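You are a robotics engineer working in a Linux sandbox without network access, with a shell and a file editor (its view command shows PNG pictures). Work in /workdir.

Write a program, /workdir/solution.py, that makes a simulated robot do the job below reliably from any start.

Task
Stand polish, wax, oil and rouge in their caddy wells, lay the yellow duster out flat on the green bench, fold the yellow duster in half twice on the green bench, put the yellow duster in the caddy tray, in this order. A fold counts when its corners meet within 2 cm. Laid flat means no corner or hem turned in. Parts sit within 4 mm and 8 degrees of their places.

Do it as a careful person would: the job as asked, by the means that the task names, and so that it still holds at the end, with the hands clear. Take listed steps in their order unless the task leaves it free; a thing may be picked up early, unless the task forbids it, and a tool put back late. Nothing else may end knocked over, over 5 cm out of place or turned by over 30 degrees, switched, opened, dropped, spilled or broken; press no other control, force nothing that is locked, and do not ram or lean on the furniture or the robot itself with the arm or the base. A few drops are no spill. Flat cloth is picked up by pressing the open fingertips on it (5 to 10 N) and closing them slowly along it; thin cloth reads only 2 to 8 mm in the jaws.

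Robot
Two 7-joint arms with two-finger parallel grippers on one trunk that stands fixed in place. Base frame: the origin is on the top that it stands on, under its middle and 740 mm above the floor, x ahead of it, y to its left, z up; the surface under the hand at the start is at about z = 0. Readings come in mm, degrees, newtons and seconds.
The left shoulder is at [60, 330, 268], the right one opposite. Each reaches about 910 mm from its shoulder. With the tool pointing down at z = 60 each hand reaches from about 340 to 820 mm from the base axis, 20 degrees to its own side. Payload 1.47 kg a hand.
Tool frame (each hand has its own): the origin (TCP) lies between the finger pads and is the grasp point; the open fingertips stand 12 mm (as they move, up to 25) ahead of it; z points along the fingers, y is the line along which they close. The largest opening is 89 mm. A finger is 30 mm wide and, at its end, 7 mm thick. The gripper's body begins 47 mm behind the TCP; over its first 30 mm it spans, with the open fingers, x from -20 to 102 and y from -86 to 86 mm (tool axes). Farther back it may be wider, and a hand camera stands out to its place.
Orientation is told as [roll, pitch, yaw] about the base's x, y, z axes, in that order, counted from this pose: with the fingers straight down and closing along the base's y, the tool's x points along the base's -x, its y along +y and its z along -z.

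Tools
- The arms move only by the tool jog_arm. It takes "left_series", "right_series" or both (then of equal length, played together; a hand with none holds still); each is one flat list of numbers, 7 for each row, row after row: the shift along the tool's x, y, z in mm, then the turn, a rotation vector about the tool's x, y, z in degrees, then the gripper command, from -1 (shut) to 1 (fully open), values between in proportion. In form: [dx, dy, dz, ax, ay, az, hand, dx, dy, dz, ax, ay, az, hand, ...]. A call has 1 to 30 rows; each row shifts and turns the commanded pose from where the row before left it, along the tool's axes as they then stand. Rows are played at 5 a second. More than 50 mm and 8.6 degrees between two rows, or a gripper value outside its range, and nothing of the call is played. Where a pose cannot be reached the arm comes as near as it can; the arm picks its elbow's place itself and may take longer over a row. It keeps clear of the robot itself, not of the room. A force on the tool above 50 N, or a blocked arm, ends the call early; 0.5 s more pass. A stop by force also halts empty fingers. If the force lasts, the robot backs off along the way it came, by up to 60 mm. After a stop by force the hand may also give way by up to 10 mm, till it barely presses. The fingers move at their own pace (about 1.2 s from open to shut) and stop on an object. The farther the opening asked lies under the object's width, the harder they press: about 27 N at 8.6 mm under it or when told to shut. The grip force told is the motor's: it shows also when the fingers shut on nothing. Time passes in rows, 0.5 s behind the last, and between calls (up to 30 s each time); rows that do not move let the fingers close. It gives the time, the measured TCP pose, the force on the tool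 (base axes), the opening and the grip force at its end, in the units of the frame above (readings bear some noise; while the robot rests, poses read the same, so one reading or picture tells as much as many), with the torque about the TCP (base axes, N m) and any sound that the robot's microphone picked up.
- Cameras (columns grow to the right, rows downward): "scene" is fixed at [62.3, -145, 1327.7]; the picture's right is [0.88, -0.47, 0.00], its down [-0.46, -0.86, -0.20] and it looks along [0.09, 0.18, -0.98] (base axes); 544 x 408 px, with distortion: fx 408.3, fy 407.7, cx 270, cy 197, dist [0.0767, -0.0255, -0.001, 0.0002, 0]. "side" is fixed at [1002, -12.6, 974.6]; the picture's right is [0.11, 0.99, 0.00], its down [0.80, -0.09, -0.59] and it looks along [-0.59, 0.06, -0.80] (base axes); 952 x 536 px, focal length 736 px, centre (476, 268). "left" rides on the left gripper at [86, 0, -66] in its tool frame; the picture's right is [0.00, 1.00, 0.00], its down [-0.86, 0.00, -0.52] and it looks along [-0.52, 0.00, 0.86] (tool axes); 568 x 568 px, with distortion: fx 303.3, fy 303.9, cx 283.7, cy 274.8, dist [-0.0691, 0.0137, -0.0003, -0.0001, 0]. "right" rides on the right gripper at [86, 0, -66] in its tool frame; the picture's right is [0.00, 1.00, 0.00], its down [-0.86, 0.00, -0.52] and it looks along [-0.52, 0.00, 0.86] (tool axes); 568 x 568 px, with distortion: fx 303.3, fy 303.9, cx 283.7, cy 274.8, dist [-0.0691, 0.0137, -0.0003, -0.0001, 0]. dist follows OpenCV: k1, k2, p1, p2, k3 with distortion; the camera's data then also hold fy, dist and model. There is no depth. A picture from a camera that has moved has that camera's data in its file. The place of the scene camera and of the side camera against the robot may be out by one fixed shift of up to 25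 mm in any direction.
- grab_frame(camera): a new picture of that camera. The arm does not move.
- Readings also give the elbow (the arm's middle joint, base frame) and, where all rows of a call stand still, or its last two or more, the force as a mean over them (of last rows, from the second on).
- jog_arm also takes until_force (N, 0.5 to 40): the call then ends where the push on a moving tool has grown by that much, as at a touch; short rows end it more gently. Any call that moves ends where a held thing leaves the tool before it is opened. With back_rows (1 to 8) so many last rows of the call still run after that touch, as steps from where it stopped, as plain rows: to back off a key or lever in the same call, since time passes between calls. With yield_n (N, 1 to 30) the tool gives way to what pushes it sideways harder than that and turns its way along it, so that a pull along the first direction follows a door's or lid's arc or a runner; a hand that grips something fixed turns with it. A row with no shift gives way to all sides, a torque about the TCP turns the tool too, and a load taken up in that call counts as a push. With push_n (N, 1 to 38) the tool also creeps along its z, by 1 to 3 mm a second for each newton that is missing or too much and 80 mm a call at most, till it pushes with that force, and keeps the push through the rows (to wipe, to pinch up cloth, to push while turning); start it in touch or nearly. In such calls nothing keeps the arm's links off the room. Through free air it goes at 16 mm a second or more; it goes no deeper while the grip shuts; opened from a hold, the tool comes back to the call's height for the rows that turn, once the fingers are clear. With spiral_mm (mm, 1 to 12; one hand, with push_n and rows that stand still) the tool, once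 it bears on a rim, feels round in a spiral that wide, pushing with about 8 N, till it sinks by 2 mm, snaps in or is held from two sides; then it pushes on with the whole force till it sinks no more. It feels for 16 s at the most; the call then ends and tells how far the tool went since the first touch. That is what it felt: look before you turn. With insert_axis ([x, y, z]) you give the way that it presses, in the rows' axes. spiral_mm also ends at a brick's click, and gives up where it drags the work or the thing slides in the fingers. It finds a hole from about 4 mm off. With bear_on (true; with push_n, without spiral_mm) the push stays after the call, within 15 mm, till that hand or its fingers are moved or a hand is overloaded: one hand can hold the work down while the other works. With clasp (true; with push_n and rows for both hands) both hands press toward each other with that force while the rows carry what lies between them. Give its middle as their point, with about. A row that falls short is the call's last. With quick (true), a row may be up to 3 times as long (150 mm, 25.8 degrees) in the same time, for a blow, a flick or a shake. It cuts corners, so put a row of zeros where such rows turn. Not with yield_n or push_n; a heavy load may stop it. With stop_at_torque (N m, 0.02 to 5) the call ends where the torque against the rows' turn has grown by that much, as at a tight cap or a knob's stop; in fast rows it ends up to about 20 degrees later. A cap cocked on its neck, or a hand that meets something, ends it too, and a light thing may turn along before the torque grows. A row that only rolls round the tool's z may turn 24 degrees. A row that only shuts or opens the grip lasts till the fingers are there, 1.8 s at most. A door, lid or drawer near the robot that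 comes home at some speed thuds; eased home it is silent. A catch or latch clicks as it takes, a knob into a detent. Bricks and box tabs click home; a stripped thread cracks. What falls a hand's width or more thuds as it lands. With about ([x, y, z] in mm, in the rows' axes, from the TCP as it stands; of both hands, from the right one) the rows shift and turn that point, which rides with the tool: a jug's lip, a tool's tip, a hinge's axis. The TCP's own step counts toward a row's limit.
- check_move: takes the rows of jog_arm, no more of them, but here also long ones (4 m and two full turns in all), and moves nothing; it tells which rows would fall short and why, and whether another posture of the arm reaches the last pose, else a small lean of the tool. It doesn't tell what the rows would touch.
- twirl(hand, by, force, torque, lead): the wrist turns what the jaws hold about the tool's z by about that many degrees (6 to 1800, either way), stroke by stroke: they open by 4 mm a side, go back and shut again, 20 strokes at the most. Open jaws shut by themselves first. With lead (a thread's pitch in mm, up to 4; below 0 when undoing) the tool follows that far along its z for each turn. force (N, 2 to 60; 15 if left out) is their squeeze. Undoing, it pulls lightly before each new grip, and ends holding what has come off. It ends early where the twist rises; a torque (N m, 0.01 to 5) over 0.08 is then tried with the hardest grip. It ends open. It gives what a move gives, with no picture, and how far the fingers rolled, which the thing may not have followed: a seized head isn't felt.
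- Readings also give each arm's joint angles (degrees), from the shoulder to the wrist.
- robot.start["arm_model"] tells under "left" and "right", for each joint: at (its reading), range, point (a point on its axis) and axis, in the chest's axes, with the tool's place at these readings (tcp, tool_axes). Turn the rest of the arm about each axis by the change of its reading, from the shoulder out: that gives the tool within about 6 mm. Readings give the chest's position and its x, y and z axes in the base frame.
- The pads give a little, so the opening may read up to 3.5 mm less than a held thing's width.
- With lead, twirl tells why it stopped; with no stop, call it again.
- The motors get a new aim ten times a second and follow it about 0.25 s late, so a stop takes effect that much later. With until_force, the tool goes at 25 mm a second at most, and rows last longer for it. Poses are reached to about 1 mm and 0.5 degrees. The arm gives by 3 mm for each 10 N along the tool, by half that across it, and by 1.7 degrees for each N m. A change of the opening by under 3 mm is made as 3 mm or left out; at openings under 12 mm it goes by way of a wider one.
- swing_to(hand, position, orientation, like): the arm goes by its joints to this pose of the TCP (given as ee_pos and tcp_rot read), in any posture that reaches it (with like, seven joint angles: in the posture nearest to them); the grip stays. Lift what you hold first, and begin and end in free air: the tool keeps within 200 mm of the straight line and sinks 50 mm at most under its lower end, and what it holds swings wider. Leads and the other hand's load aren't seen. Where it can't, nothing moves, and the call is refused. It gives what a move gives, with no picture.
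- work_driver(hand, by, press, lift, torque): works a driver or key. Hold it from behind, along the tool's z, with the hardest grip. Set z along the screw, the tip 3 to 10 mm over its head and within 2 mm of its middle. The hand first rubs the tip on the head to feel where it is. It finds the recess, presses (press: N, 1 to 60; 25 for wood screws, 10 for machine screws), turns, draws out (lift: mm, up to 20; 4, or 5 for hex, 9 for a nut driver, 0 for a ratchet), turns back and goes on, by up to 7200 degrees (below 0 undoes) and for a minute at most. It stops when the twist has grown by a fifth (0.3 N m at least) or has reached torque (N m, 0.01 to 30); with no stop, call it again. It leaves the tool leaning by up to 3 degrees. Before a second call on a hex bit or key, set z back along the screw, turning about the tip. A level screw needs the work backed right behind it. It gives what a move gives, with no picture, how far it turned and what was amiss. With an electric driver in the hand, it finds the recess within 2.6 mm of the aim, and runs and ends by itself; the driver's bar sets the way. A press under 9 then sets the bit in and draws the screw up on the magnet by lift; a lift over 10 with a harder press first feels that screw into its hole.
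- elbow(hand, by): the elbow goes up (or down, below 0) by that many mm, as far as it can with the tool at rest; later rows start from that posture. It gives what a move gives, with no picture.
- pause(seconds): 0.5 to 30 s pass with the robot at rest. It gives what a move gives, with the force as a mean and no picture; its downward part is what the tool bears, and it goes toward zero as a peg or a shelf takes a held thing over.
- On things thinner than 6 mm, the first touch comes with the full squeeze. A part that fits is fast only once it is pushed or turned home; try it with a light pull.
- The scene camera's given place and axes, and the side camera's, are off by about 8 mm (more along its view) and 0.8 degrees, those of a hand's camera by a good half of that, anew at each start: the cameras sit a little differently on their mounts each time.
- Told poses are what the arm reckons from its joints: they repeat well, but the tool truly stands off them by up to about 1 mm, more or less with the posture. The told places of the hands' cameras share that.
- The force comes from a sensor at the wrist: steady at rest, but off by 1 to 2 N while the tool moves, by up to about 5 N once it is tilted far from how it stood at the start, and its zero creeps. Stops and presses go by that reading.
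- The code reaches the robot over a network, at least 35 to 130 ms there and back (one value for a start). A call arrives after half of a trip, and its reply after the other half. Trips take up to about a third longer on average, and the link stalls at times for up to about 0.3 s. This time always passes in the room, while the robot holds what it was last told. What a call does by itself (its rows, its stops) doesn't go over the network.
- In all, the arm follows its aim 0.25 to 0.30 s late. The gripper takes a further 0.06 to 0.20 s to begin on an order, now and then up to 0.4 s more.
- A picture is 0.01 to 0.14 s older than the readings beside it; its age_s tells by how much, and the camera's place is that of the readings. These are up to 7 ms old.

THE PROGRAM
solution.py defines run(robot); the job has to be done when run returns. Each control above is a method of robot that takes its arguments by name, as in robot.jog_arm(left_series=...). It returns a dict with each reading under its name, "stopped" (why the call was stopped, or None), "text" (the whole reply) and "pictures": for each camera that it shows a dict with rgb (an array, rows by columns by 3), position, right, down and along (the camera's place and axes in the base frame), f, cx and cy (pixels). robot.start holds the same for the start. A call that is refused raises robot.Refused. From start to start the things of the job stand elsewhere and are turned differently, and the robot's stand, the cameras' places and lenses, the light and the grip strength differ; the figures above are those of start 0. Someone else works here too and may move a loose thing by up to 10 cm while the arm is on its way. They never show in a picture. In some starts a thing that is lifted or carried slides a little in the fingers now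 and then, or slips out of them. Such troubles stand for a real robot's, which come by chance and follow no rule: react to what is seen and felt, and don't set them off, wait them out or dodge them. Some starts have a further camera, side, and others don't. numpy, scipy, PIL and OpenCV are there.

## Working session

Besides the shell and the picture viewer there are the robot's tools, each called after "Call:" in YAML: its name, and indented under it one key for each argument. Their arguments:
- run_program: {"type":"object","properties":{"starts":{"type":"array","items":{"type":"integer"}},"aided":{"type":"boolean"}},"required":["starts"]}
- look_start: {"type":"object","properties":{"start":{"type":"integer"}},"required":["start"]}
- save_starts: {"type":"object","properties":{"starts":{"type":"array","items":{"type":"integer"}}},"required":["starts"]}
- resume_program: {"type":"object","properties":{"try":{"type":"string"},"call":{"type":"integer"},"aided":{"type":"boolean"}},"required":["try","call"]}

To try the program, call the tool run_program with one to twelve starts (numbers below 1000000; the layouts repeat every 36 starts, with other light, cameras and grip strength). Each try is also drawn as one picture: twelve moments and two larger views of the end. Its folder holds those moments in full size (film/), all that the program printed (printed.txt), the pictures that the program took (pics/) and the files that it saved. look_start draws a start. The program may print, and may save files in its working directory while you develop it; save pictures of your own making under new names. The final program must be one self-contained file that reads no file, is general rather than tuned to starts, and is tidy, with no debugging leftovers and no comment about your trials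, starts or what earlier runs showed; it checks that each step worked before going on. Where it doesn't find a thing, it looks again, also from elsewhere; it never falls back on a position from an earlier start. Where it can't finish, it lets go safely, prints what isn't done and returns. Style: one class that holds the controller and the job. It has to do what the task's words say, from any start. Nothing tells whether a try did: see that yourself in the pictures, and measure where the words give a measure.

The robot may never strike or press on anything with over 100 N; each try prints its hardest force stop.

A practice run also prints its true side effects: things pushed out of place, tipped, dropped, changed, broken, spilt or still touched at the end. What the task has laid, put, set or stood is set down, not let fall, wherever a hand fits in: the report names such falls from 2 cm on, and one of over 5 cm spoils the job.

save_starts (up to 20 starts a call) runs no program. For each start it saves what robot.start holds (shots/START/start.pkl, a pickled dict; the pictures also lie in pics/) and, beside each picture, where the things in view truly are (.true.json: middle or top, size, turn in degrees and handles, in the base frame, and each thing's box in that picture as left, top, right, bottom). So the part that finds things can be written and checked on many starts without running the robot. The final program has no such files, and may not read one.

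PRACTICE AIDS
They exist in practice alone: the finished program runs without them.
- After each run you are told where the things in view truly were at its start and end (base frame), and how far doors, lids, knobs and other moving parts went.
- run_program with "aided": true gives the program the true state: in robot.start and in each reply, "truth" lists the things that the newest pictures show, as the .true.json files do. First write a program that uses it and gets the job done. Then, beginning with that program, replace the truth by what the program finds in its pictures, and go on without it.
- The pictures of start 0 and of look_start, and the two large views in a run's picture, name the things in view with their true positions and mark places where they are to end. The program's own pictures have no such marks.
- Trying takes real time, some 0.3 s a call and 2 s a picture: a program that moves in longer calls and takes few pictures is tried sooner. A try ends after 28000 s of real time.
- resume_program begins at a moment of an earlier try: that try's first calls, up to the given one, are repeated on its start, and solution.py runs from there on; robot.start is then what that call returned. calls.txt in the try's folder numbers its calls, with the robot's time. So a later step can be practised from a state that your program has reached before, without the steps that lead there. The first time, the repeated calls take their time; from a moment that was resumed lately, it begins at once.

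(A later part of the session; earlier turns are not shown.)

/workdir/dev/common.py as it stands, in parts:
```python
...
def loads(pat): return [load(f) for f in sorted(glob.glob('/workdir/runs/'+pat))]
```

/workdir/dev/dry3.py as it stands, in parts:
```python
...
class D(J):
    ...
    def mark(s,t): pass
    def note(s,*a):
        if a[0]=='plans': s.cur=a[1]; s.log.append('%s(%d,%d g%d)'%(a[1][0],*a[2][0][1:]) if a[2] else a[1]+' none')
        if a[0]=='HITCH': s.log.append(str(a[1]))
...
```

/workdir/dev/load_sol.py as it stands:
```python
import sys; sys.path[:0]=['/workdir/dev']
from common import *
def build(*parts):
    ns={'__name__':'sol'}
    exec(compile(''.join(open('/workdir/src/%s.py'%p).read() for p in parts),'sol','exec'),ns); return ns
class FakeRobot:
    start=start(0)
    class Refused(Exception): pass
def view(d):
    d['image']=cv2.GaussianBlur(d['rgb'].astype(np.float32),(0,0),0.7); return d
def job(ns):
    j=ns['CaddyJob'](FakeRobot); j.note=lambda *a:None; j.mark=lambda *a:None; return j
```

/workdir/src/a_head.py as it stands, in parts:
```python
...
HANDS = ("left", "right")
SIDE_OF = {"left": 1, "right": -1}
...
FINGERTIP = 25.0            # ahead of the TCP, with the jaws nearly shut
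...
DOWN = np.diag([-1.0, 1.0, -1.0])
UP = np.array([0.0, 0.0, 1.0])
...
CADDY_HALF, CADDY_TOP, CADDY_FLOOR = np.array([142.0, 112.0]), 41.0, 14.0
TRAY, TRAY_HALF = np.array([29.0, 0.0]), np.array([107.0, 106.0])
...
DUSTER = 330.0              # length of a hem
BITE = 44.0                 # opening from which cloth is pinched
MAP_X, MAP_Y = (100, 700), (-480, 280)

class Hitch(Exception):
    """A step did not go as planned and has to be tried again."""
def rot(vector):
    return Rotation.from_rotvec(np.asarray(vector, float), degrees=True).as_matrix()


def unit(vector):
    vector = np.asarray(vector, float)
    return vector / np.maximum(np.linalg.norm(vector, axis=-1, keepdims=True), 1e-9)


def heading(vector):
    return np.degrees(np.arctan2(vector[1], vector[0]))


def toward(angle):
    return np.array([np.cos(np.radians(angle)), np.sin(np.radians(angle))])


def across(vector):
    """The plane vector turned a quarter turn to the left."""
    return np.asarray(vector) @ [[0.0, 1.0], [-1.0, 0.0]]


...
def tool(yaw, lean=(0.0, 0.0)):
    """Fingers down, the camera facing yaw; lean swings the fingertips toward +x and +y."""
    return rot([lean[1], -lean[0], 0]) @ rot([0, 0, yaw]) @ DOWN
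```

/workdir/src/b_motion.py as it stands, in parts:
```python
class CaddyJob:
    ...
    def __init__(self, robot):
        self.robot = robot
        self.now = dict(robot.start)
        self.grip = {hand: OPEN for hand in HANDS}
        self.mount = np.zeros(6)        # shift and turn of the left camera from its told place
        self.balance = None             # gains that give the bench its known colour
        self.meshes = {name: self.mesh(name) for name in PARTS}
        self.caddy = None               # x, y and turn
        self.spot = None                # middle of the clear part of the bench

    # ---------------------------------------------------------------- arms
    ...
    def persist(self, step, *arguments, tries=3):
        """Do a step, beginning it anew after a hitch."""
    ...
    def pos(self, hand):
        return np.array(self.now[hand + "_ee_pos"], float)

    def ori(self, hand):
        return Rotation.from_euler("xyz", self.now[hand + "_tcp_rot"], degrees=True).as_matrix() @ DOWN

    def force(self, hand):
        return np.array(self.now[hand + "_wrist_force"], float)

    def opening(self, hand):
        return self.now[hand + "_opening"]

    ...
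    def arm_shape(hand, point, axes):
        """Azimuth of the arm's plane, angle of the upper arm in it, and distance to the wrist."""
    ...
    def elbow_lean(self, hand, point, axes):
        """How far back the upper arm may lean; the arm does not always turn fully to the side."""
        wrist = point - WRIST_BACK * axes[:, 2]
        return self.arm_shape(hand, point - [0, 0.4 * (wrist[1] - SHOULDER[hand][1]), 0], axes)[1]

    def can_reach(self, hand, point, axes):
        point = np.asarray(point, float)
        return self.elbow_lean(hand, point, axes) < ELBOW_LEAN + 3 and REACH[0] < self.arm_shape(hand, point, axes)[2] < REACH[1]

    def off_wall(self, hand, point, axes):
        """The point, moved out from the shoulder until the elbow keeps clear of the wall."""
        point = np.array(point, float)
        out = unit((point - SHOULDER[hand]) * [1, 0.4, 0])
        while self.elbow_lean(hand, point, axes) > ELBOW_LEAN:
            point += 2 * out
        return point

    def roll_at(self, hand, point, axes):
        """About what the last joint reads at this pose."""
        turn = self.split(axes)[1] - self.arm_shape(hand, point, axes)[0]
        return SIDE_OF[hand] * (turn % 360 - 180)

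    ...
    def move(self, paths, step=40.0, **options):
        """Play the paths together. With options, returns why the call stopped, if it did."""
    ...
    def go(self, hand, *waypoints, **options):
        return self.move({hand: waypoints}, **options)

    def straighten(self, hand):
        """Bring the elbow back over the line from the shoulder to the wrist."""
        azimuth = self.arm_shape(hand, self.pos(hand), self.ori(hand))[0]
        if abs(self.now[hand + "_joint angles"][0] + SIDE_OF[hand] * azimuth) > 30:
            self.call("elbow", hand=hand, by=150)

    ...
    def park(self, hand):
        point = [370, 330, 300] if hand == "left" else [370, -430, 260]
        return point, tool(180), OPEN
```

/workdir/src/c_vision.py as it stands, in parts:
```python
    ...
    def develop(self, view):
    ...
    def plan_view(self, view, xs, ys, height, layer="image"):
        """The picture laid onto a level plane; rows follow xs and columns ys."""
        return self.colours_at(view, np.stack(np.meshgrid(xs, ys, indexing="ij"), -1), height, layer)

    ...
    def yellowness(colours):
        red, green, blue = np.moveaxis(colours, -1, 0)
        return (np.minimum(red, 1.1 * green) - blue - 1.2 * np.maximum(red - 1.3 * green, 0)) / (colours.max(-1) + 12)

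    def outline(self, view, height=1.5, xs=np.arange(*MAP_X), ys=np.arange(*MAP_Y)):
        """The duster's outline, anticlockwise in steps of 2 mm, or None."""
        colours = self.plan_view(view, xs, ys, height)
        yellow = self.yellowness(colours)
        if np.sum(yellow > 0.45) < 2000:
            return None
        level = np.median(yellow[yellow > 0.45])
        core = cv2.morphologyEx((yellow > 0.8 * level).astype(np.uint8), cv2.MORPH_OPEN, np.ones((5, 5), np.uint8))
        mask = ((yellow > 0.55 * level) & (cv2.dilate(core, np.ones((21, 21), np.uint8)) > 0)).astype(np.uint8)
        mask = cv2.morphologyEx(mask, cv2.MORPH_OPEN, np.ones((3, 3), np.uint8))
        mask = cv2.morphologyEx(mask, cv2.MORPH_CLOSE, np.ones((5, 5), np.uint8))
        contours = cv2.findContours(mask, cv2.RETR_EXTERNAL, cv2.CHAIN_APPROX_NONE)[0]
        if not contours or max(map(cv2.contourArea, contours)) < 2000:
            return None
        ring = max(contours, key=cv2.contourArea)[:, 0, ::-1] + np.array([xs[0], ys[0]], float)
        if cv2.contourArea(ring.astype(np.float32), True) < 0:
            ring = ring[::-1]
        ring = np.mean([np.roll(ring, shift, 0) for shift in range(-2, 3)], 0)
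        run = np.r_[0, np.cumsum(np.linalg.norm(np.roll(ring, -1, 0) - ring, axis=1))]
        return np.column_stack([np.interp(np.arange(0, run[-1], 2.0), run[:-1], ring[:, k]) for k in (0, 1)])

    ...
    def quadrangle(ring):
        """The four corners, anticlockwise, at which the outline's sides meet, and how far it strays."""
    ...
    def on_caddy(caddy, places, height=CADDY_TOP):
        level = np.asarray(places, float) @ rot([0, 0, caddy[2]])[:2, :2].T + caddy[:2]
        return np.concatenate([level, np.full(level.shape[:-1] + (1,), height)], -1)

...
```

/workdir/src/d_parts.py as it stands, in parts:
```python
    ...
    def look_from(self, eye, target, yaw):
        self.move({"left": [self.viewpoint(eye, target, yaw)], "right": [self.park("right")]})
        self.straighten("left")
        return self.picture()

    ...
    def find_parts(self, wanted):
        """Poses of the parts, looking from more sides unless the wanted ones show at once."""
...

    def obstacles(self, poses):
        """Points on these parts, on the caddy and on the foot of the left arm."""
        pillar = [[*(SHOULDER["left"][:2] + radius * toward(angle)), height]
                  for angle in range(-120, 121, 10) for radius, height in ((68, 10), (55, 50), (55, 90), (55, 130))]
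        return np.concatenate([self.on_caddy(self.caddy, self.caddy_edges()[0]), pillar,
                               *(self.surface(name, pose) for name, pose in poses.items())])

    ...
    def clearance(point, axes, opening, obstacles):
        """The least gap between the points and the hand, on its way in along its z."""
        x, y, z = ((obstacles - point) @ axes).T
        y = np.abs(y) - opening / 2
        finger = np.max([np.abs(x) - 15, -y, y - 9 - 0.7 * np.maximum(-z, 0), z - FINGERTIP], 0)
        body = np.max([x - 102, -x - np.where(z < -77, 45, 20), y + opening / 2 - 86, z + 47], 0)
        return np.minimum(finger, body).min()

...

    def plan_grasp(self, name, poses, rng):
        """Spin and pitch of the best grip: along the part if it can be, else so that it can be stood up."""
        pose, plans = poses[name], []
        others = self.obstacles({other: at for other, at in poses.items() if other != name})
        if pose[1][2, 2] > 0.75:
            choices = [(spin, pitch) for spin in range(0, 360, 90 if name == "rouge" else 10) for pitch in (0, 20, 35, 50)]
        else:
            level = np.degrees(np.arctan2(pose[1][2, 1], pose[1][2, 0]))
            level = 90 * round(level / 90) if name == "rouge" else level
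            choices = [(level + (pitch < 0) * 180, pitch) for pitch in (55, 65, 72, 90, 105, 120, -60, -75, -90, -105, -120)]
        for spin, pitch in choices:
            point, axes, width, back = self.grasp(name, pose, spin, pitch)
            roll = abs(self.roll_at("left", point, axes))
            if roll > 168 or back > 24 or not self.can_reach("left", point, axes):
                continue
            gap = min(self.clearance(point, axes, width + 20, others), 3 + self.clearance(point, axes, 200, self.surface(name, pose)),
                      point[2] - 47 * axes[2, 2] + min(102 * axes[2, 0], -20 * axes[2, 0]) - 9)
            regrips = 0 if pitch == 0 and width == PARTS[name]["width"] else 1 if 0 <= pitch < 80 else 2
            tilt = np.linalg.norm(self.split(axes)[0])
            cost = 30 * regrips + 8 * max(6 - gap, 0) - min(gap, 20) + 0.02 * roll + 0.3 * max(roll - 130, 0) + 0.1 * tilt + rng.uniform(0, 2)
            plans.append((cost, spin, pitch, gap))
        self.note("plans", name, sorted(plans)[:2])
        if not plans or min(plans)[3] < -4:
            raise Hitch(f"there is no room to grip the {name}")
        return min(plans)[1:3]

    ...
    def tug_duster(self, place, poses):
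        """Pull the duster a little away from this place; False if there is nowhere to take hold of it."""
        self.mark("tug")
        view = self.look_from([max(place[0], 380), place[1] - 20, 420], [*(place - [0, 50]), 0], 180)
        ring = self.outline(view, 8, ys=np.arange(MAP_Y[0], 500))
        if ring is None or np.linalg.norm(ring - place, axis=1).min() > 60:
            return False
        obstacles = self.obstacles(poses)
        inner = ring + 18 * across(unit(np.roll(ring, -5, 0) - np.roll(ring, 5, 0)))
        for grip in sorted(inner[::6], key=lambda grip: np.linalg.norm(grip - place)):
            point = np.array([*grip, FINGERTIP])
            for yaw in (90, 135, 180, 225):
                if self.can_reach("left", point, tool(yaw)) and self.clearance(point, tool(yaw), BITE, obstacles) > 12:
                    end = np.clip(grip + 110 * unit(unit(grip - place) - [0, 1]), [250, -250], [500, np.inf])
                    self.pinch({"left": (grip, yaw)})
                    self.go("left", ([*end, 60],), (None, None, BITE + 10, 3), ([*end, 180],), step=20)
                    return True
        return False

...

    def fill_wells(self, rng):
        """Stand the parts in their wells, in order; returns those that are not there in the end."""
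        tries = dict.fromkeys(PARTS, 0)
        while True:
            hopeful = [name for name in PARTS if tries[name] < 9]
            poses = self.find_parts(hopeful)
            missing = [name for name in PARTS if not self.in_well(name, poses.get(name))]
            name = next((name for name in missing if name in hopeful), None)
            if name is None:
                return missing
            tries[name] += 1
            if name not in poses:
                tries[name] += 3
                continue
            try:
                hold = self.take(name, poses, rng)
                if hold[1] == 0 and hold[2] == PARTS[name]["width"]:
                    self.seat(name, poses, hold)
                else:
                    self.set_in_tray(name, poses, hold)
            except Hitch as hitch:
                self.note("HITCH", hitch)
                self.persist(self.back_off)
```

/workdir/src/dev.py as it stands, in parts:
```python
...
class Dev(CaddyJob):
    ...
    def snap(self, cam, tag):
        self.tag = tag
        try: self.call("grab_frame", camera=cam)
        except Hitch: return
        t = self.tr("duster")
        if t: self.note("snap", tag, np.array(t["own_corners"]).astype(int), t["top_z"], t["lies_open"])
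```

View /workdir/viz/a.png

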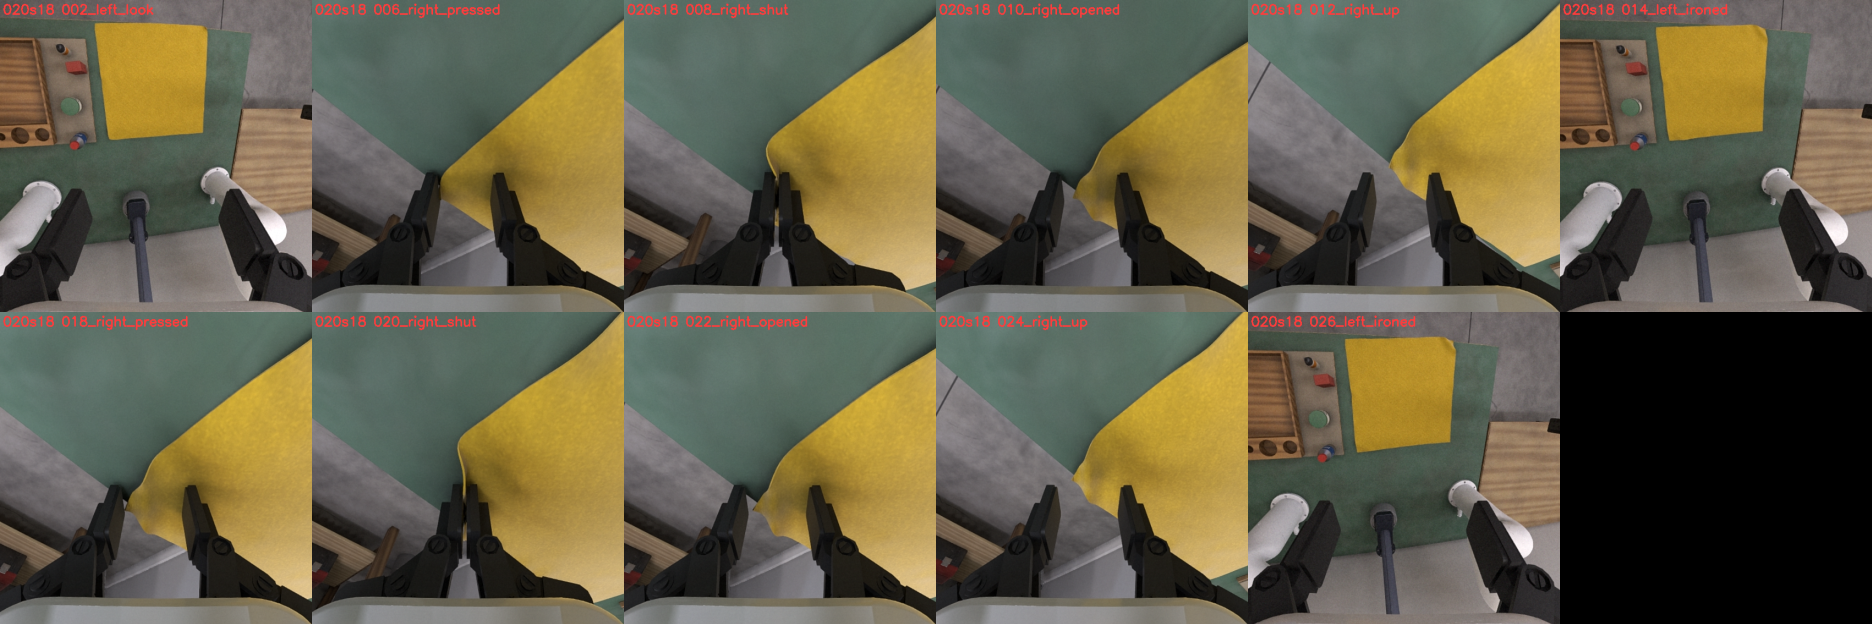

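```bash
cd /workdir; cp src/e_cloth.py exp/e_cloth_016.py; cat > src/e_cloth.py <<'E'
    # ---------------------------------------------------------------- handling cloth

    def measure_bench(self):
        """Find the bench's far edge, the board's edge, and the place for the duster between them."""
        self.mark("bench")
        view = self.look_from([400, 20, 560], [400, -80, 0], 180)
        xs, ys = np.arange(280, 720), np.arange(-250, 260)
        colours = self.plan_view(view, xs, ys, 0)
        green = np.sign(colours[..., 1] - 1.22 * colours[..., 0]) * (self.yellowness(colours) < 0.3)
        self.brink = xs[0] + np.percentile(np.argmax(np.cumsum(green[:, :300], 0), 0), 75)
        self.board_edge = ys[0] + np.percentile(np.argmax(np.cumsum(green[:240], 1), 1), 75)
        self.spot = np.array([self.brink - 14, self.board_edge - 35]) - DUSTER / 2
        self.note("bench", self.brink, self.board_edge)

    def look_at_duster(self):
        """A picture from above and the duster's outline in it; it looks from elsewhere if need be."""
        x, y = self.spot
        for eye, target in (([x - 15, y + 100], [x - 15, y]), ([x, self.caddy[1] - 40], [x, self.caddy[1] - 40]),
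                            ([x - 60, y + 60], [x - 100, y - 200])):
            view = self.look_from([*eye, 560], [*target, 0], 180)
            ring = self.outline(view)
            if ring is not None and ring[:, 1].mean() < target[1] + 260:
                self.straighten("right")
                return view, ring
        raise Hitch("the duster is nowhere to be seen")

    def floor_at(self, place):
        local = (place - self.caddy[:2]) @ rot([0, 0, self.caddy[2]])[:2, :2]
        return CADDY_FLOOR if np.all(np.abs(local) < CADDY_HALF) else 0.0

    def can_pinch(self, hand, place, yaw, width):
        point = np.array([*place, FINGERTIP + 2 + self.floor_at(place)])
        fingers = place + np.outer([-1, 1], across(toward(yaw))) * (width / 2 + 4)
        spread = 15 * abs(toward(yaw)[1]) + 6
        astride = fingers[:, 1].min() - spread < self.board_edge < fingers[:, 1].max() + spread
        return (self.can_reach(hand, point, tool(yaw)) and abs(self.roll_at(hand, point, tool(yaw))) < 165
                and fingers[:, 0].max() < self.brink - 2 and not astride
                and self.clearance(point, tool(yaw), width, self.obstacles(self.poses)) > 8)

    def press(self, grips, width, push):
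        """Press the fingertips on the cloth; grips are (place, yaw)."""
        floor = {hand: self.floor_at(place) for hand, (place, _) in grips.items()}
        self.move({hand: [(self.off_wall(hand, [*place, 170], tool(yaw)), tool(yaw), width)] for hand, (place, yaw) in grips.items()})
        for hand in grips:
            self.straighten(hand)
        self.move({hand: [([*place, floor[hand] + 68],), ([*place, floor[hand] + 48],)] for hand, (place, _) in grips.items()})
        self.move({hand: [([*place, floor[hand] + FINGERTIP + 4],)] for hand, (place, _) in grips.items()}, step=4, until_force=6)
        self.move({hand: [(None, None, None, 3)] for hand in grips}, push_n=push)

    def pinch(self, grips, width, push=9, shift=(0, 0), layers=1):
        """Press the open fingertips on the cloth, shut them and lift a little."""
        self.press(grips, width, push)
        if self.move({hand: [(self.pos(hand) + [*shift, 0], None, 0, 6), (None, None, None, 3)] for hand in grips}, push_n=push):
            self.move({hand: [(None, None, 0, 5)] for hand in grips}, push_n=push)
        self.note("pinched", [(hand, self.pos(hand), self.force(hand), self.opening(hand)) for hand in grips])
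        self.check_hold(grips, layers)
        self.move({hand: [(self.pos(hand) + 35 * UP,)] for hand in grips}, yield_n=30)
        self.check_hold(grips, layers)

    def check_hold(self, hands, layers=1):
        for hand in hands:
            if not LAYERS_READ[layers] < self.opening(hand) < 20:
                raise Hitch(f"the {hand} hand has no proper hold of the duster")

    def let_go(self):
        """Set down whatever cloth the hands have, and take them up."""
        holding = [hand for hand in HANDS if self.grip[hand] < 10 and self.opening(hand) > 0.9]
        if holding and min(self.pos(hand)[2] for hand in holding) > 45:
            shift = min(self.brink - 60 - max(self.pos(hand)[0] for hand in holding), 0) * np.array([1, 0, 0])
            ends = {hand: self.off_wall(hand, [*(self.pos(hand) + shift)[:2], 60], self.ori(hand)) for hand in holding}
            self.move({hand: [(self.off_wall(hand, [*end[:2], min(self.pos(hand)[2], 150)], self.ori(hand)),)] for hand, end in ends.items()})
            self.move({hand: [([*end[:2], FINGERTIP + 16],)] for hand, end in ends.items()}, step=5, until_force=5)
        self.move({hand: [(None, None, 50, 4)] for hand in HANDS}, yield_n=30)
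        self.move({hand: [(self.off_wall(hand, [*self.pos(hand)[:2], max(self.pos(hand)[2], 170)], self.ori(hand)),)] for hand in HANDS},
                  yield_n=30)

    def carry(self, stages, twist, step=25.0):
        """Move the hands as the ends of a bar.

        A stage is (middle, heading from the right hand to the left, gap, leans, opening, rows);
        twist is each hand's yaw against the bar.
        """
        paths = {hand: [] for hand in HANDS}
        for stage in stages:
            middle, angle, gap, leans, width, rows = (*stage, None, None, None)[:6]
            for hand, lean in zip(HANDS, leans or ((0, 0), (0, 0))):
                point = middle + np.r_[toward(angle), 0] * SIDE_OF[hand] * gap / 2
                paths[hand].append((point, tool(angle + twist[hand], lean), width, rows))
        self.move(paths, step=step)

    def bar(self):
        span = self.pos("left") - self.pos("right")
        return (self.pos("left") + self.pos("right")) / 2, (heading(span) + 90) % 360 - 90, np.linalg.norm(span)

    def swing_bar(self, middle, angle, gap, twist):
        """Take the hands to another place and heading without their coming nearer to each other."""
        start, turn, _ = self.bar()
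        stages = []
        for share in np.linspace(0, 1, 2 + int(abs(angle - turn) // 20))[1:]:
            point, now = start + share * (middle - start), turn + share * (angle - turn)
            for hand in HANDS:
                end = point + np.r_[toward(now), 0] * SIDE_OF[hand] * gap / 2
                point += self.off_wall(hand, end, tool(now + twist[hand])) - end
            stages.append((point, now, gap))
        self.carry(stages, twist, step=35)

    # ---------------------------------------------------------------- laying it flat

    @staticmethod
    def corner_grip(ring, tip, partner, width, least=14):
        """The place nearest to a tip where both fingers, closing across the line to the partner, stand on cloth."""
        along, contour = unit(partner - tip), ring.astype(np.float32)

        def cost(offset):
            fingers = tip + offset[0] * along + np.outer(offset[1] + np.array([-1, 1]) * (width / 2 + 3), across(along))
            depth = min(cv2.pointPolygonTest(contour, tuple(map(float, finger)), True) for finger in fingers)
            return offset[0] + 0.7 * abs(offset[1]) + 3 * max(4 - depth, 0)

        ahead, aside = min(((ahead, aside) for ahead in range(least, 58, 4) for aside in range(-42, 43, 2)), key=cost)
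        return tip + ahead * along + aside * across(along)

    def twist_for(self, places, width):
        """Yaws against the bar with which both hands can pinch at these places and swing it level, or None."""
        span = places["left"] - places["right"]
        angle = (heading(span) + 90) % 360 - 90
        for twists, least in (((180, 0), 150), ((0, 0), 190), ((180, 180), 190), ((0, 180), 270)):
            twist = dict(zip(HANDS, twists))
            rolls = [[self.roll_at(hand, np.array([*place, 100]), tool(turn + twist[hand]))
                      for place, turn in ((places[hand], angle), (self.spot + [0, 150 * SIDE_OF[hand]], 90))] for hand in HANDS]
            if np.linalg.norm(span) > least and np.abs(np.diff(rolls)).max() < 160 and all(
                    self.can_pinch(hand, places[hand], angle + twist[hand], width) for hand in HANDS):
                return twist
        return None

    def best_pair(self, ring, tips, tried, width):
        """Where to pinch the two tips most likely to be the ends of one hem, and the twist; or None."""
        pairs = []
        for left in tips:
            for right in tips:
                span = left["place"] - right["place"]
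                chord, slant = np.linalg.norm(span), abs((heading(span) + 90) % 360 - 180)
                if chord < 185 or slant > (105 if chord > 280 and span[0] > 0 else 72):
                    continue
                steps = (left["index"] - right["index"]) % len(ring)
                way = 2.0 * min(steps, len(ring) - steps)
                straight = np.exp(-(((way - chord) / 30) ** 2))
                stale = sum(np.linalg.norm(tip["place"] - place) < 60 for tip in (left, right) for place in tried)
                worth = (left["odds"] + right["odds"] + straight * (0.5 + 1.5 * np.exp(-(((way - DUSTER) / 12) ** 2)))
                         - 0.9 * (chord > DUSTER + 20) - 0.3 * stale - 0.002 * slant + self.rng.uniform(0, 0.2))
                pairs.append((worth, left["place"], right["place"]))
        self.note("tips", [(t["place"], round(t["odds"], 2)) for t in tips])
        for worth, left, right in sorted(pairs, key=lambda pair: -pair[0]):
            least = self.v["ahead"] if cv2.contourArea(ring.astype(np.float32)) > 0.72 * DUSTER**2 else 14
            places = {"left": self.corner_grip(ring, left, right, width, least), "right": self.corner_grip(ring, right, left, width, least)}
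            twist = self.twist_for(places, width)
            if twist:
                self.note("pair", worth, places, twist, "width", width, "ahead", least)
                return places, twist
        return None

    def draw_out(self, ring, tips):
        """Hang the duster from one place and trail it across the bench."""
        x, y = self.spot
        grips = [(tip["place"] + unit(sum(tip["edges"])) * (BITE / 2 + 4), heading(sum(tip["edges"])) % 180 + 90)
                 for tip in sorted(tips, key=lambda tip: -tip["odds"] - self.rng.uniform(0, 0.3))]
        grips += [(point + unit(ring.mean(0) - point) * 40, yaw) for point in self.rng.permutation(ring)[:30] for yaw in (180, 90, 270)]
        hand, place, yaw = next(((hand, *grip) for grip in grips for hand in HANDS[::-1] if self.can_pinch(hand, *grip, BITE)), (None,) * 3)
        if hand is None:
            raise Hitch("no part of the duster can be reached")
        self.note("draw out", hand, place)
        self.move({other: [self.park(other)] for other in HANDS if other != hand})
        self.pinch({hand: (place, yaw)}, BITE)
        start, end = ([x - 20, -300], [x - 20, y + 140]) if hand == "right" else ([x - 20, y + 160], [x - 20, y - 120])
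        self.go(hand, (self.off_wall(hand, [*place, 200], tool(yaw)),), ([*start, 470], tool(180)), step=35)
        self.check_hold([hand])
        self.go(hand, ([*np.add(start, end) / 2, 200],), ([*end, FINGERTIP + 10],), (None, None, BITE + 10, 4), ([*end, 150],), step=25)

    def spread_once(self, ring, places, twist, width):
        """Hang the duster taut between the hands and trail it outward; returns where they let go."""
        span = places["left"] - places["right"]
        depth = np.abs((ring - places["left"]) @ across(unit(span))).max()
        cover = cv2.contourArea(ring.astype(np.float32)) / DUSTER**2
        self.pinch({hand: (places[hand], heading(span) + twist[hand]) for hand in HANDS}, width)
        x, y = self.spot
        self.swing_bar(np.array([x - 30, y, 370]), 90, max(self.bar()[2] - 10, 150), twist)
        self.check_hold(HANDS)
        gap = self.bar()[2]
        self.move({hand: [(self.pos(hand) + [0, SIDE_OF[hand] * max(380 - gap, 2) / 2, 0],)] for hand in HANDS}, step=5, until_force=2.5)
        self.check_hold(HANDS)
        gap = self.bar()[2] - 6
        # A whole hem is let go beyond the bench's edge, where the pinched rim falls open.
        over = cover > 0.72 and depth > 240 and 225 < gap < 330
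        self.note("stretched", gap, "cover", 100 * cover, "depth", depth, "over", over, [self.opening(h) for h in HANDS])
        y = max(y, gap / 2 - 252)
        start, end = (x - 165, self.brink + 22) if over else (x - 195, self.brink - 35)
        back, ahead = ((-35, 0),) * 2, ((15, 0),) * 2
        self.carry([([start, y, 350], 90, gap, back), ([start, y, 345], 90, gap, back, None, 4), ([start + 105, y, 290], 90, gap, ((-15, 0),) * 2),
                    ([end - 70, y, 75], 90, gap, ahead), ([end, y, 38], 90, gap, ahead)], twist)
        self.check_hold(HANDS)
        self.carry([([end + 18, y, 40], 90, gap, ahead, 36, 4), ([end + 18, y, 40], 90, gap, ahead, None, 2),
                    ([end + 30, y, 80], 90, gap, ahead), ([end, y, 150], 90, gap, ahead)], twist)
        return [np.array([end + 15, y + side * (gap / 2 + 15)]) for side in (1, -1)]

    def haul_in(self, ring):
        """Slide a duster that reaches over the bench's edge or the board to its place; returns the shift, or None."""
        if np.sum(ring[:, 0] > self.brink - 2) < 5 and ring[:, 1].max() < self.board_edge - 4:
            return None
        places = {hand: np.array([ring[np.abs(ring[:, 1] - y) < 15, 0].min() + 25, y])
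                  for hand, y in (("left", min(ring[:, 1].max(), self.board_edge) - 48), ("right", ring[:, 1].min() + 48))}
        middle, span = (places["left"] + places["right"]) / 2, places["left"] - places["right"]
        shift = self.spot - [DUSTER / 2 - 25, 0] - [middle[0], (ring[:, 1].min() + ring[:, 1].max()) / 2]
        shift = np.clip(shift, [max(-140, 232 - ring[:, 0].min()), -60], [0, 60])
        turn = rot([0, 0, np.clip(90 - heading(span), -15, 15)])[:2, :2]
        ends = {hand: middle + shift + turn @ (places[hand] - middle) for hand in HANDS}
        if span[1] < 180 or np.linalg.norm(shift) < 8 or not all(
                self.can_pinch(hand, at[hand], 180, 14) for hand in HANDS for at in (places, ends)):
            return None
        self.note("haul", places, shift)
        self.press({hand: (places[hand], 180) for hand in HANDS}, 14, 5)
        self.move({hand: [([*ends[hand], self.pos(hand)[2]],), (None, None, None, 2)] for hand in HANDS}, step=12, push_n=5)
        self.move({hand: [(self.pos(hand) + 40 * UP,)] for hand in HANDS}, yield_n=30)
        return shift

    def lies_flat(self, ring):
        corners, blunt, wavy = self.quadrangle(ring)
        sides = np.linalg.norm(corners - np.roll(corners, 1, 0), axis=1)
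        cover = cv2.contourArea(ring.astype(np.float32)) / DUSTER**2
        self.note("flat?", corners, sides, "blunt", blunt, "wavy", wavy, "cover", 100 * cover)
        on_bench = np.all(ring.max(0) < [self.brink + 6, self.board_edge + 2])
        return on_bench and cover > 1 and sides.min() > DUSTER - 4 and blunt < 10 and wavy < 12

    def spread(self):
        """Lay the duster out flat; returns its corners."""
        tried = []
        while self.rounds > 0:
            self.rounds -= 1
            try:
                self.mark("look")
                view, ring = self.look_at_duster()
                for _ in range(2):
                    shift = self.haul_in(ring)
                    if shift is None:
                        break
                    tried = [place + shift for place in tried]
                    self.mark("hauled")
                    view, ring = self.look_at_duster()
                if self.lies_flat(ring):
                    return ring
                tips, width = self.tips(view, ring), self.rng.choice([BITE, BITE + 10])
                pair = self.best_pair(ring, tips, tried, width) if ring[:, 1].mean() < self.board_edge else None
                if pair:
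                    tried += pair[0].values()
                    tried = 2 * self.spread_once(ring, *pair, width)
                else:
                    self.draw_out(ring, tips)
                    tried = []
            except Hitch as hitch:
                self.note("HITCH", hitch)
                self.persist(self.let_go)
        raise Hitch("the duster would not lie flat")

    # ---------------------------------------------------------------- folding it

    @staticmethod
    def midline(corners, direction):
        """Ends of the outline's middle line that runs most nearly along direction: (left, right)."""
        middles = (corners + np.roll(corners, -1, 0)) / 2
        k = np.argmax((middles - np.roll(middles, 2, 0)) @ direction)
        return middles[k], middles[k - 2]

    def trail(self, start, travel, angle, gap, twist, leans, hang, low, layers):
        """Lay down what hangs so far below the hands, drawing it from start along travel, and let go.

        The hems meet the surface at a shallow angle, so that they trail behind and do not turn under.
        """
        way, length, top = unit(travel), np.linalg.norm(travel), hang + 10
        stages = [(0, top, None), (0, top, 4), (0.4 * length, top - 0.13 * length, None), (length - 30, low + 17, None), (length, low, None)]
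        self.check_hold(HANDS, layers)
        self.carry([(start + way * ahead + UP * z, angle, gap, leans, None, rows) for ahead, z, rows in stages], twist, step=18)
        self.check_hold(HANDS, layers)
        end = start + way * (length + 10)
        self.carry([(end + UP * (low + 5), angle, gap, leans, 40, 4), (end + UP * (low + 5), angle, gap, leans, None, 2),
                    (end + UP * 75, angle, gap, leans), (end + UP * 130, angle, gap, leans)], twist)

    def check_fold(self, place, folds, floor=0.0):
        """Look at the folded duster; returns its corners if its layers lie on one another."""
        height = floor + 4 * folds
        view = self.look_from([place[0] - 20, place[1] + 20 * (folds == 1), floor + (440, 320)[folds - 1]], [*place, floor], 180)
        ring = self.outline(view, height)
        if ring is None:
            raise Hitch("the duster is not where it was laid")
        corners, blunt, wavy = self.quadrangle(ring)
        excess = np.sort(np.linalg.norm(corners - np.roll(corners, 1, 0), axis=1)) - DUSTER / np.array([2, 2, folds, folds])
        self.note("folded", corners, "excess", excess, "blunt", blunt, "wavy", wavy)
        if excess.min() < -25 or excess.max() > 30 or max(blunt, wavy) > 25:
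            raise Hitch("the duster's corners do not meet")
        return corners

    def fold_once(self, corners):
        """Lift the duster by its middle line, so that its halves hang together, and lay it down to the left."""
        ends = self.midline(corners, toward(0))
        line, twist, leans = unit(ends[0] - ends[1]), {"left": 180, "right": 180}, ((8, -20), (-12, -20))
        self.pinch({hand: (end - SIDE_OF[hand] * 14 * line, heading(line) + 180) for hand, end in zip(HANDS, ends)}, self.v["w1"])
        middle, _, gap = self.bar()
        start, end = np.array([self.spot[0], -185, 0]), np.array([self.spot[0], self.board_edge - 55, 0])
        self.carry([([start[0], middle[1], 200], 0, gap, leans), (start + 200 * UP, 0, gap, leans)], twist)
        self.snap("side", "hung1")
        self.trail(start, end - start, 0, gap, twist, leans, 176, 33, 1)
        self.mark("fold1")
        return self.check_fold(end[:2] - [0, 75], 1)

    def fold_again(self, corners):
        """The same across the strip, which is laid down away from the robot."""
        ends = self.midline(corners, toward(90))
        line, twist, leans = unit(ends[0] - ends[1]), {"left": 180, "right": 0}, ((-20, 0),) * 2
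        self.pinch({hand: (end - SIDE_OF[hand] * self.v["in2"] * line, heading(line) + twist[hand]) for hand, end in zip(HANDS, ends)}, 60, 19, layers=2)
        self.snap("right", "lifted2")
        middle, _, gap = self.bar()
        start, end = np.array([280, middle[1], 0]), np.array([self.brink - 55, middle[1], 0])
        self.carry([([*middle[:2], 205], 90, gap), (start + 205 * UP, 90, gap, leans)], twist)
        self.snap("side", "hung2")
        self.trail(start, end - start, 90, gap, twist, leans, 180, 35, 2)
        self.mark("fold2")
        return self.check_fold(end[:2] - [75, 0], 2)

    def stow(self, corners):
        """Take the folded duster by its far edge and lay it in the tray."""
        far = np.argmax((corners + np.roll(corners, -1, 0))[:, 0])
        ends = corners[(far + 1) % 4], corners[far]
        line, twist, leans = unit(ends[0] - ends[1]), {"left": 180, "right": 0}, ((-15, 0), (0, 22))
        inward = across(line)
        self.pinch({hand: (end - SIDE_OF[hand] * 14 * line + inward * (30 + self.v["inset"]), heading(line) + twist[hand])
                    for hand, end in zip(HANDS, ends)}, 60, 20, inward * 30, layers=4)
        self.snap("right", "lifted3")
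        middle, angle, gap = self.bar()
        start, end = self.on_caddy(self.caddy, [TRAY - [80, 0], TRAY + [46, 0]], CADDY_FLOOR)
        self.carry([([middle[0] - 70, middle[1], 140], angle, gap), ([420, middle[1], 290], 90, gap),
                    ([420, start[1], 290], 90, gap, leans), (start + [30, 0, 190], 90, gap, leans)], twist)
        self.snap("side", "hung3")
        self.trail(start, end - start, 90 + self.caddy[2], gap, twist, leans, 130, 39, 4)
        self.mark("stowed")
        tray = self.on_caddy(self.caddy, TRAY)[:2]
        corners = self.check_fold(tray, 2, CADDY_FLOOR)
        if np.any(np.abs((corners - tray) @ rot([0, 0, self.caddy[2]])[:2, :2]) > TRAY_HALF + 4):
            raise Hitch("the duster is not within the tray")

E
python3 - <<'E'
import re
p='/workdir/src/a_head.py'; s=open(p).read()
s=s.replace('''MAP_X, MAP_Y = (100, 700), (-480, 280)''','''LAYERS_READ = {1: 1.2, 2: 3.1, 4: 5.6}      # least opening with so many layers doubled in the jaws
MAP_X, MAP_Y = (100, 700), (-480, 560)''')
open(p,'w').write(s)
p='/workdir/src/b_motion.py'; s=open(p).read()
s=s.replace('''        self.spot = None                # middle of the clear part of the bench
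''','''        self.poses = {}                 # of the parts, as last seen
        self.brink = None               # x of the bench's far edge
        self.board_edge = None          # y up to which the bench is clear
        self.spot = None                # middle of the place for the spread duster
        self.rounds = 70                # tries left for spreading it
        self.rng = np.random.default_rng(0)
''')
open(p,'w').write(s)
p='/workdir/src/c_vision.py'; s=open(p).read()
s=s.replace('''def outline(self, view, height=1.5, xs=np.arange(*MAP_X), ys=np.arange(*MAP_Y)):
        """The duster's outline, anticlockwise in steps of 2 mm, or None."""
        colours = self.plan_view(view, xs, ys, height)
        yellow = self.yellowness(colours)
''','''def outline(self, view, height=1.5):
        """The duster's outline, anticlockwise in steps of 2 mm, or None."""
        xs, ys = np.arange(*MAP_X), np.arange(*MAP_Y)
        yellow = self.yellowness(self.plan_view(view, xs, ys, height))
''')
open(p,'w').write(s)
p='/workdir/src/d_parts.py'; s=open(p).read()
s=s.replace('self.outline(view, 8, ys=np.arange(MAP_Y[0], 500))','self.outline(view, 8)').replace('self.pinch({"left": (grip, yaw)})','self.pinch({"left": (grip, yaw)}, BITE)')
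s=s.replace(', poses, rng)',', poses)').replace('rng.uniform','self.rng.uniform').replace('def fill_wells(self, rng)','def fill_wells(self)')
s=s.replace('''            poses = self.find_parts(hopeful)
''','''            poses = self.poses = self.find_parts(hopeful)
''')
open(p,'w').write(s)
E
cat > dev/t_yel.py <<'E'
from load_sol import *
ns=build('a_head','b_motion','c_vision','c2_parts','d_parts','e_cloth')
import matplotlib
for s in (0,2,10,15,17,18,21,23,25,27,31,32):
    j=job(ns); ds=loads('016_start%d/p*_left_*.pkl'%s)
    vs=[d for d in ds if d['tag']=='look']; j.develop(dict(ds[2],opening=88)); d=vs[0]; j.mount=d['mount']; j.caddy=d['caddy']
    v=j.develop(dict(d,opening=88)); j.look_from=lambda *a:v; j.measure_bench()
    y=j.yellowness(j.plan_view(v,np.arange(100,700),np.arange(-480,560),1.5))
    ring=j.outline(v)
    tray=y[230:430,740:920]; 
    print(s,j.brink,j.board_edge,d['caddy'].round(),'level %.2f'%np.median(y[y>.45]),'n',(y>.45).sum(),'area',int(cv2.contourArea(ring.astype(np.float32))),ring.mean(0).round(),'tray',np.percentile(tray,[10,50,90,99]).round(2),'table',np.percentile(y[20:200,5:60],[50,99]).round(2))
E
cd dev; sed -i '/import matplotlib/d' t_yel.py; python3 t_yel.py
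```

```text
0 597.0 118.0 [400. 350.  -0.] level 0.64 n 22028 area 23117 [ 320. -113.] tray [0.   0.31 0.35 0.36] table [0.17 0.2 ]
2 598.0 119.0 [400. 351.  -1.] level 0.62 n 19150 area 20815 [364. -42.] tray [0.   0.31 0.34 0.36] table [0.15 0.19]
10 598.0 120.0 [401. 351.  -0.] level 0.63 n 20458 area 21864 [431. -88.] tray [0.   0.31 0.35 0.36] table [0.15 0.19]
15 598.0 154.5 [400. 351.  -0.] level 0.64 n 20031 area 21297 [ 340. -104.] tray [0.   0.31 0.35 0.36] table [0.15 0.19]
17 601.0 119.25 [402. 352.  -0.] level 0.64 n 21186 area 22409 [317. -38.] tray [0.   0.3  0.35 0.36] table [0.17 0.2 ]
18 597.0 119.0 [400. 350.  -0.] level 0.65 n 21687 area 22431 [317. -36.] tray [0.   0.31 0.35 0.36] table [0.17 0.21]
21 596.0 120.0 [399. 350.  -1.] level 0.62 n 21459 area 22901 [333. -62.] tray [0.   0.31 0.35 0.36] table [0.16 0.2 ]
23 598.0 119.0 [400. 350.   0.] level 0.62 n 20716 area 22034 [346. -16.] tray [0.   0.31 0.34 0.35] table [0.17 0.2 ]
25 600.0 122.0 [402. 351.  -1.] level 0.64 n 20465 area 21553 [430. -84.] tray [0.   0.31 0.35 0.36] table [0.17 0.21]
27 599.0 141.5 [400. 350.   0.] level 0.63 n 19855 area 21126 [422. -36.] tray [0.   0.3  0.35 0.36] table [0.14 0.18]
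31 598.0 119.0 [400. 351.   0.] level 0.65 n 21434 area 22658 [344. -23.] tray [0.   0.31 0.34 0.36] table [0.16 0.2 ]
32 599.0 144.5 [401. 351.  -0.] level 0.63 n 19164 area 20752 [335. -61.] tray [0.   0.31 0.35 0.36] table [0.17 0.21]
```

```bash
cd /workdir; python3 - <<'E'
p='/workdir/src/c_vision.py'; s=open(p).read()
s=s.replace('''        mask = ((yellow > 0.55 * level) & (cv2.dilate(core, np.ones((21, 21), np.uint8)) > 0)).astype(np.uint8)
''','''        near = cv2.dilate(core, np.ones((21, 21), np.uint8)) > 0
        ground = np.median(np.r_[yellow[near & (core == 0)], 0])
        mask = (near & (yellow > (level + max(ground, 0.07)) / 2)).astype(np.uint8)
''')
open(p,'w').write(s)
p='/workdir/src/e_cloth.py'; s=open(p).read()
s=s.replace("np.percentile(np.argmax(np.cumsum(green[:240], 1), 1), 75)","np.median(np.argmax(np.cumsum(green[:240], 1), 1))")
s=s.replace("np.percentile(np.argmax(np.cumsum(green[:, :300], 0), 0), 75)","np.median(np.argmax(np.cumsum(green[:, :300], 0), 0))")
open(p,'w').write(s)
E
cat > dev/dry4.py <<'E'
"""Kinematic dry run of the cloth primitives on synthetic outlines."""
from load_sol import *
S=build('a_head','b_motion','c_vision','c2_parts','d_parts','e_cloth'); J=S['CaddyJob']; HANDS=S['HANDS']
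class Dry:
    class Refused(Exception): pass
    def __init__(s):
        s.start=start(0); s.now=dict(s.start); s.warn={}; s.tag=''
    def jog_arm(s,until_force=None,**kw):
        for h in HANDS:
            if h+'_series' not in kw: continue
            p=np.array(s.now[h+'_ee_pos']);R=Rotation.from_euler('xyz',s.now[h+'_tcp_rot'],degrees=True).as_matrix()@DOWN
            rows=np.reshape(kw[h+'_series'],(-1,7)); assert len(rows)<=30
            if until_force==2.5: rows=rows[:2]
            j7=s.now[h+'_joint angles'][6]
            for r in rows:
                assert np.linalg.norm(r[:3])<=50 and np.linalg.norm(r[3:6])<=8.6,r
                p=p+R@r[:3];R=R@rot(r[3:6])
                az,lean,reach=J.arm_shape(h,p,R); lean=J.elbow_lean(J,h,p,R); roll=J.roll_at(J,h,p,R)
                if lean>124 or reach>636 or reach<138 or abs(roll)>168: s.warn.setdefault((s.tag,h),[]).append((p.round().tolist(),round(lean),round(reach),round(roll)))
            s.now[h+'_joint angles']=[-S['SIDE_OF'][h]*az,0,0,0,0,0,roll]
            s.now[h+'_ee_pos']=p.tolist();s.now[h+'_tcp_rot']=Rotation.from_matrix(R@DOWN).as_euler('xyz',degrees=True).tolist();s.now[h+'_opening']=max(7,(rows[-1,6]+1)*44.35)
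        s.now['stopped']=None
        return dict(s.now)
    def elbow(s,**k): return dict(s.now)
def square(c,turn,a=335,b=335):
    R=rot([0,0,turn])[:2,:2]; P=np.array([[-a,-b],[a,-b],[a,b],[-a,b]])/2@R.T+c
    return P,np.concatenate([np.linspace(p,q,int(np.linalg.norm(p-q)/2),endpoint=False) for p,q in zip(P,np.roll(P,-1,0))])
if __name__=='__main__':
  for edge in (120,70):
    r=Dry(); j=J(r); j.note=j.mark=j.snap=lambda *a:None; j.v=dict(ahead=14,w1=50,in2=13,inset=10)
    j.caddy=np.array([400,edge+231,0.]); j.brink=598; j.board_edge=edge; j.spot=np.array([584,edge-35])-165
    j.poses={n:(j.on_caddy(j.caddy,S['WELLS'][n],14),np.eye(3)) for n in S['PARTS']}
    j.picture=lambda:None
    def cf(place,folds,floor=0.):
        j.look_from([place[0] - 20, place[1] + 20 * (folds == 1), floor + (440, 320)[folds - 1]], [*place, floor], 180)
        return square(place,0,335 if folds==1 else 168,168)[0]
    j.check_fold=cf
    home=lambda: j.look_from([j.spot[0]-15,j.spot[1]+100,560],[j.spot[0]-15,j.spot[1],0],180)
    for turn in (0,8,-8):
        P,ring=square(j.spot,turn)
        for k,nm in enumerate(('right','far','left','near')):
          for a,b in ((P[k],P[(k+1)%4]),(P[(k+1)%4],P[k])):
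            pl={'left':j.corner_grip(ring,a,b,54),'right':j.corner_grip(ring,b,a,54)}; ang=(S['heading'](a-b)+90)%360-90
            if not -20<ang<200: continue
            tw=j.twist_for(pl,54); print(edge,turn,nm,round(ang),tw)
            if tw: r.tag='spread %d %s'%(turn,nm); home(); j.spread_once(ring,pl,tw,54)
        r.tag='haul%d'%turn; home(); P2,ring2=square(j.spot+[100,10],turn); ring2[:,0]=np.minimum(ring2[:,0],600); print('haul',j.haul_in(ring2))
        r.tag='f1 %d'%turn; home(); c=j.fold_once(P); r.tag='f2'; c=j.fold_again(c); r.tag='stow'; j.stow(c)
    r.tag='fetch'; home(); P,ring=square(j.caddy[:2]+[29,0],0,168,168)
    j.draw_out(ring,[dict(place=P[k],edges=[S['unit'](P[k-1]-P[k]),S['unit'](P[(k+1)%4]-P[k])],odds=.5) for k in range(4)])
    for k,v in r.warn.items(): print(k,len(v),v[0],max(v,key=lambda w:w[2]))
E
cd dev; python3 dry4.py
```

```text
120 0 right 180 {'left': 0, 'right': 0}
120 0 right 0 None
120 0 far 90 {'left': 180, 'right': 0}
120 0 left 0 {'left': 180, 'right': 180}
120 0 left 180 {'left': 0, 'right': 0}
120 0 near 90 {'left': 180, 'right': 0}
haul [-97.5 -10. ]
120 8 right 188 {'left': 0, 'right': 0}
120 8 right 8 None
120 8 far 98 None
120 8 left 8 {'left': 180, 'right': 180}
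120 8 left 188 {'left': 0, 'right': 0}
120 8 near 98 {'left': 180, 'right': 0}
haul [-94.80281509 -10.        ]
120 -8 right 172 {'left': 0, 'right': 0}
120 -8 right -8 None
120 -8 far 82 None
120 -8 left -8 {'left': 180, 'right': 180}
120 -8 left 172 {'left': 0, 'right': 0}
120 -8 near 82 {'left': 180, 'right': 0}
haul [-94.80281509 -10.        ]
('stow', 'left') 9 ([359.0, 358.0, 236.0], 126, 260, 3) ([359.0, 358.0, 236.0], 126, 260, 3)
('spread 8 right', 'left') 6 ([350.0, 319.0, 268.0], 132, 266, 2) ([349.0, 160.0, 374.0], 124, 382, 33)
('spread -8 right', 'left') 6 ([350.0, 319.0, 268.0], 132, 266, 2) ([349.0, 160.0, 374.0], 124, 382, 33)
('fetch', 'left') 6 ([350.0, 319.0, 268.0], 132, 266, 2) ([349.0, 160.0, 374.0], 124, 382, 33)
('fetch', 'right') 7 ([375.0, 305.0, 170.0], 72, 650, 64) ([375.0, 305.0, 200.0], 74, 658, 64)
70 0 right 180 {'left': 0, 'right': 0}
70 0 right 0 None
70 0 far 90 {'left': 180, 'right': 0}
70 0 left 0 {'left': 180, 'right': 180}
70 0 left 180 {'left': 0, 'right': 0}
70 0 near 90 {'left': 180, 'right': 0}
haul [-97.5 -10. ]
70 8 right 188 {'left': 0, 'right': 0}
70 8 right 8 None
70 8 far 98 None
70 8 left 8 {'left': 180, 'right': 180}
70 8 left 188 {'left': 0, 'right': 0}
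70 8 near 98 {'left': 180, 'right': 0}
haul [-94.80281509 -10.        ]
70 -8 right 172 {'left': 0, 'right': 0}
70 -8 right -8 None
70 -8 far 82 None
70 -8 left -8 {'left': 180, 'right': 180}
70 -8 left 172 {'left': 0, 'right': 0}
70 -8 near 82 {'left': 180, 'right': 0}
haul [-94.80281509 -10.        ]
('stow', 'left') 9 ([360.0, 309.0, 236.0], 126, 260, 15) ([360.0, 309.0, 236.0], 126, 260, 15)
('spread 8 right', 'left') 6 ([348.0, 269.0, 268.0], 132, 269, 14) ([338.0, 113.0, 374.0], 124, 393, 42)
('spread -8 right', 'left') 6 ([348.0, 269.0, 268.0], 132, 269, 14) ([338.0, 113.0, 374.0], 124, 393, 42)
('f1 -8', 'left') 2 ([571.0, -151.0, 170.0], 55, 644, 35) ([571.0, -151.0, 170.0], 55, 644, 35)
('fetch', 'left') 6 ([348.0, 269.0, 268.0], 132, 269, 14) ([338.0, 113.0, 374.0], 124, 393, 42)
```

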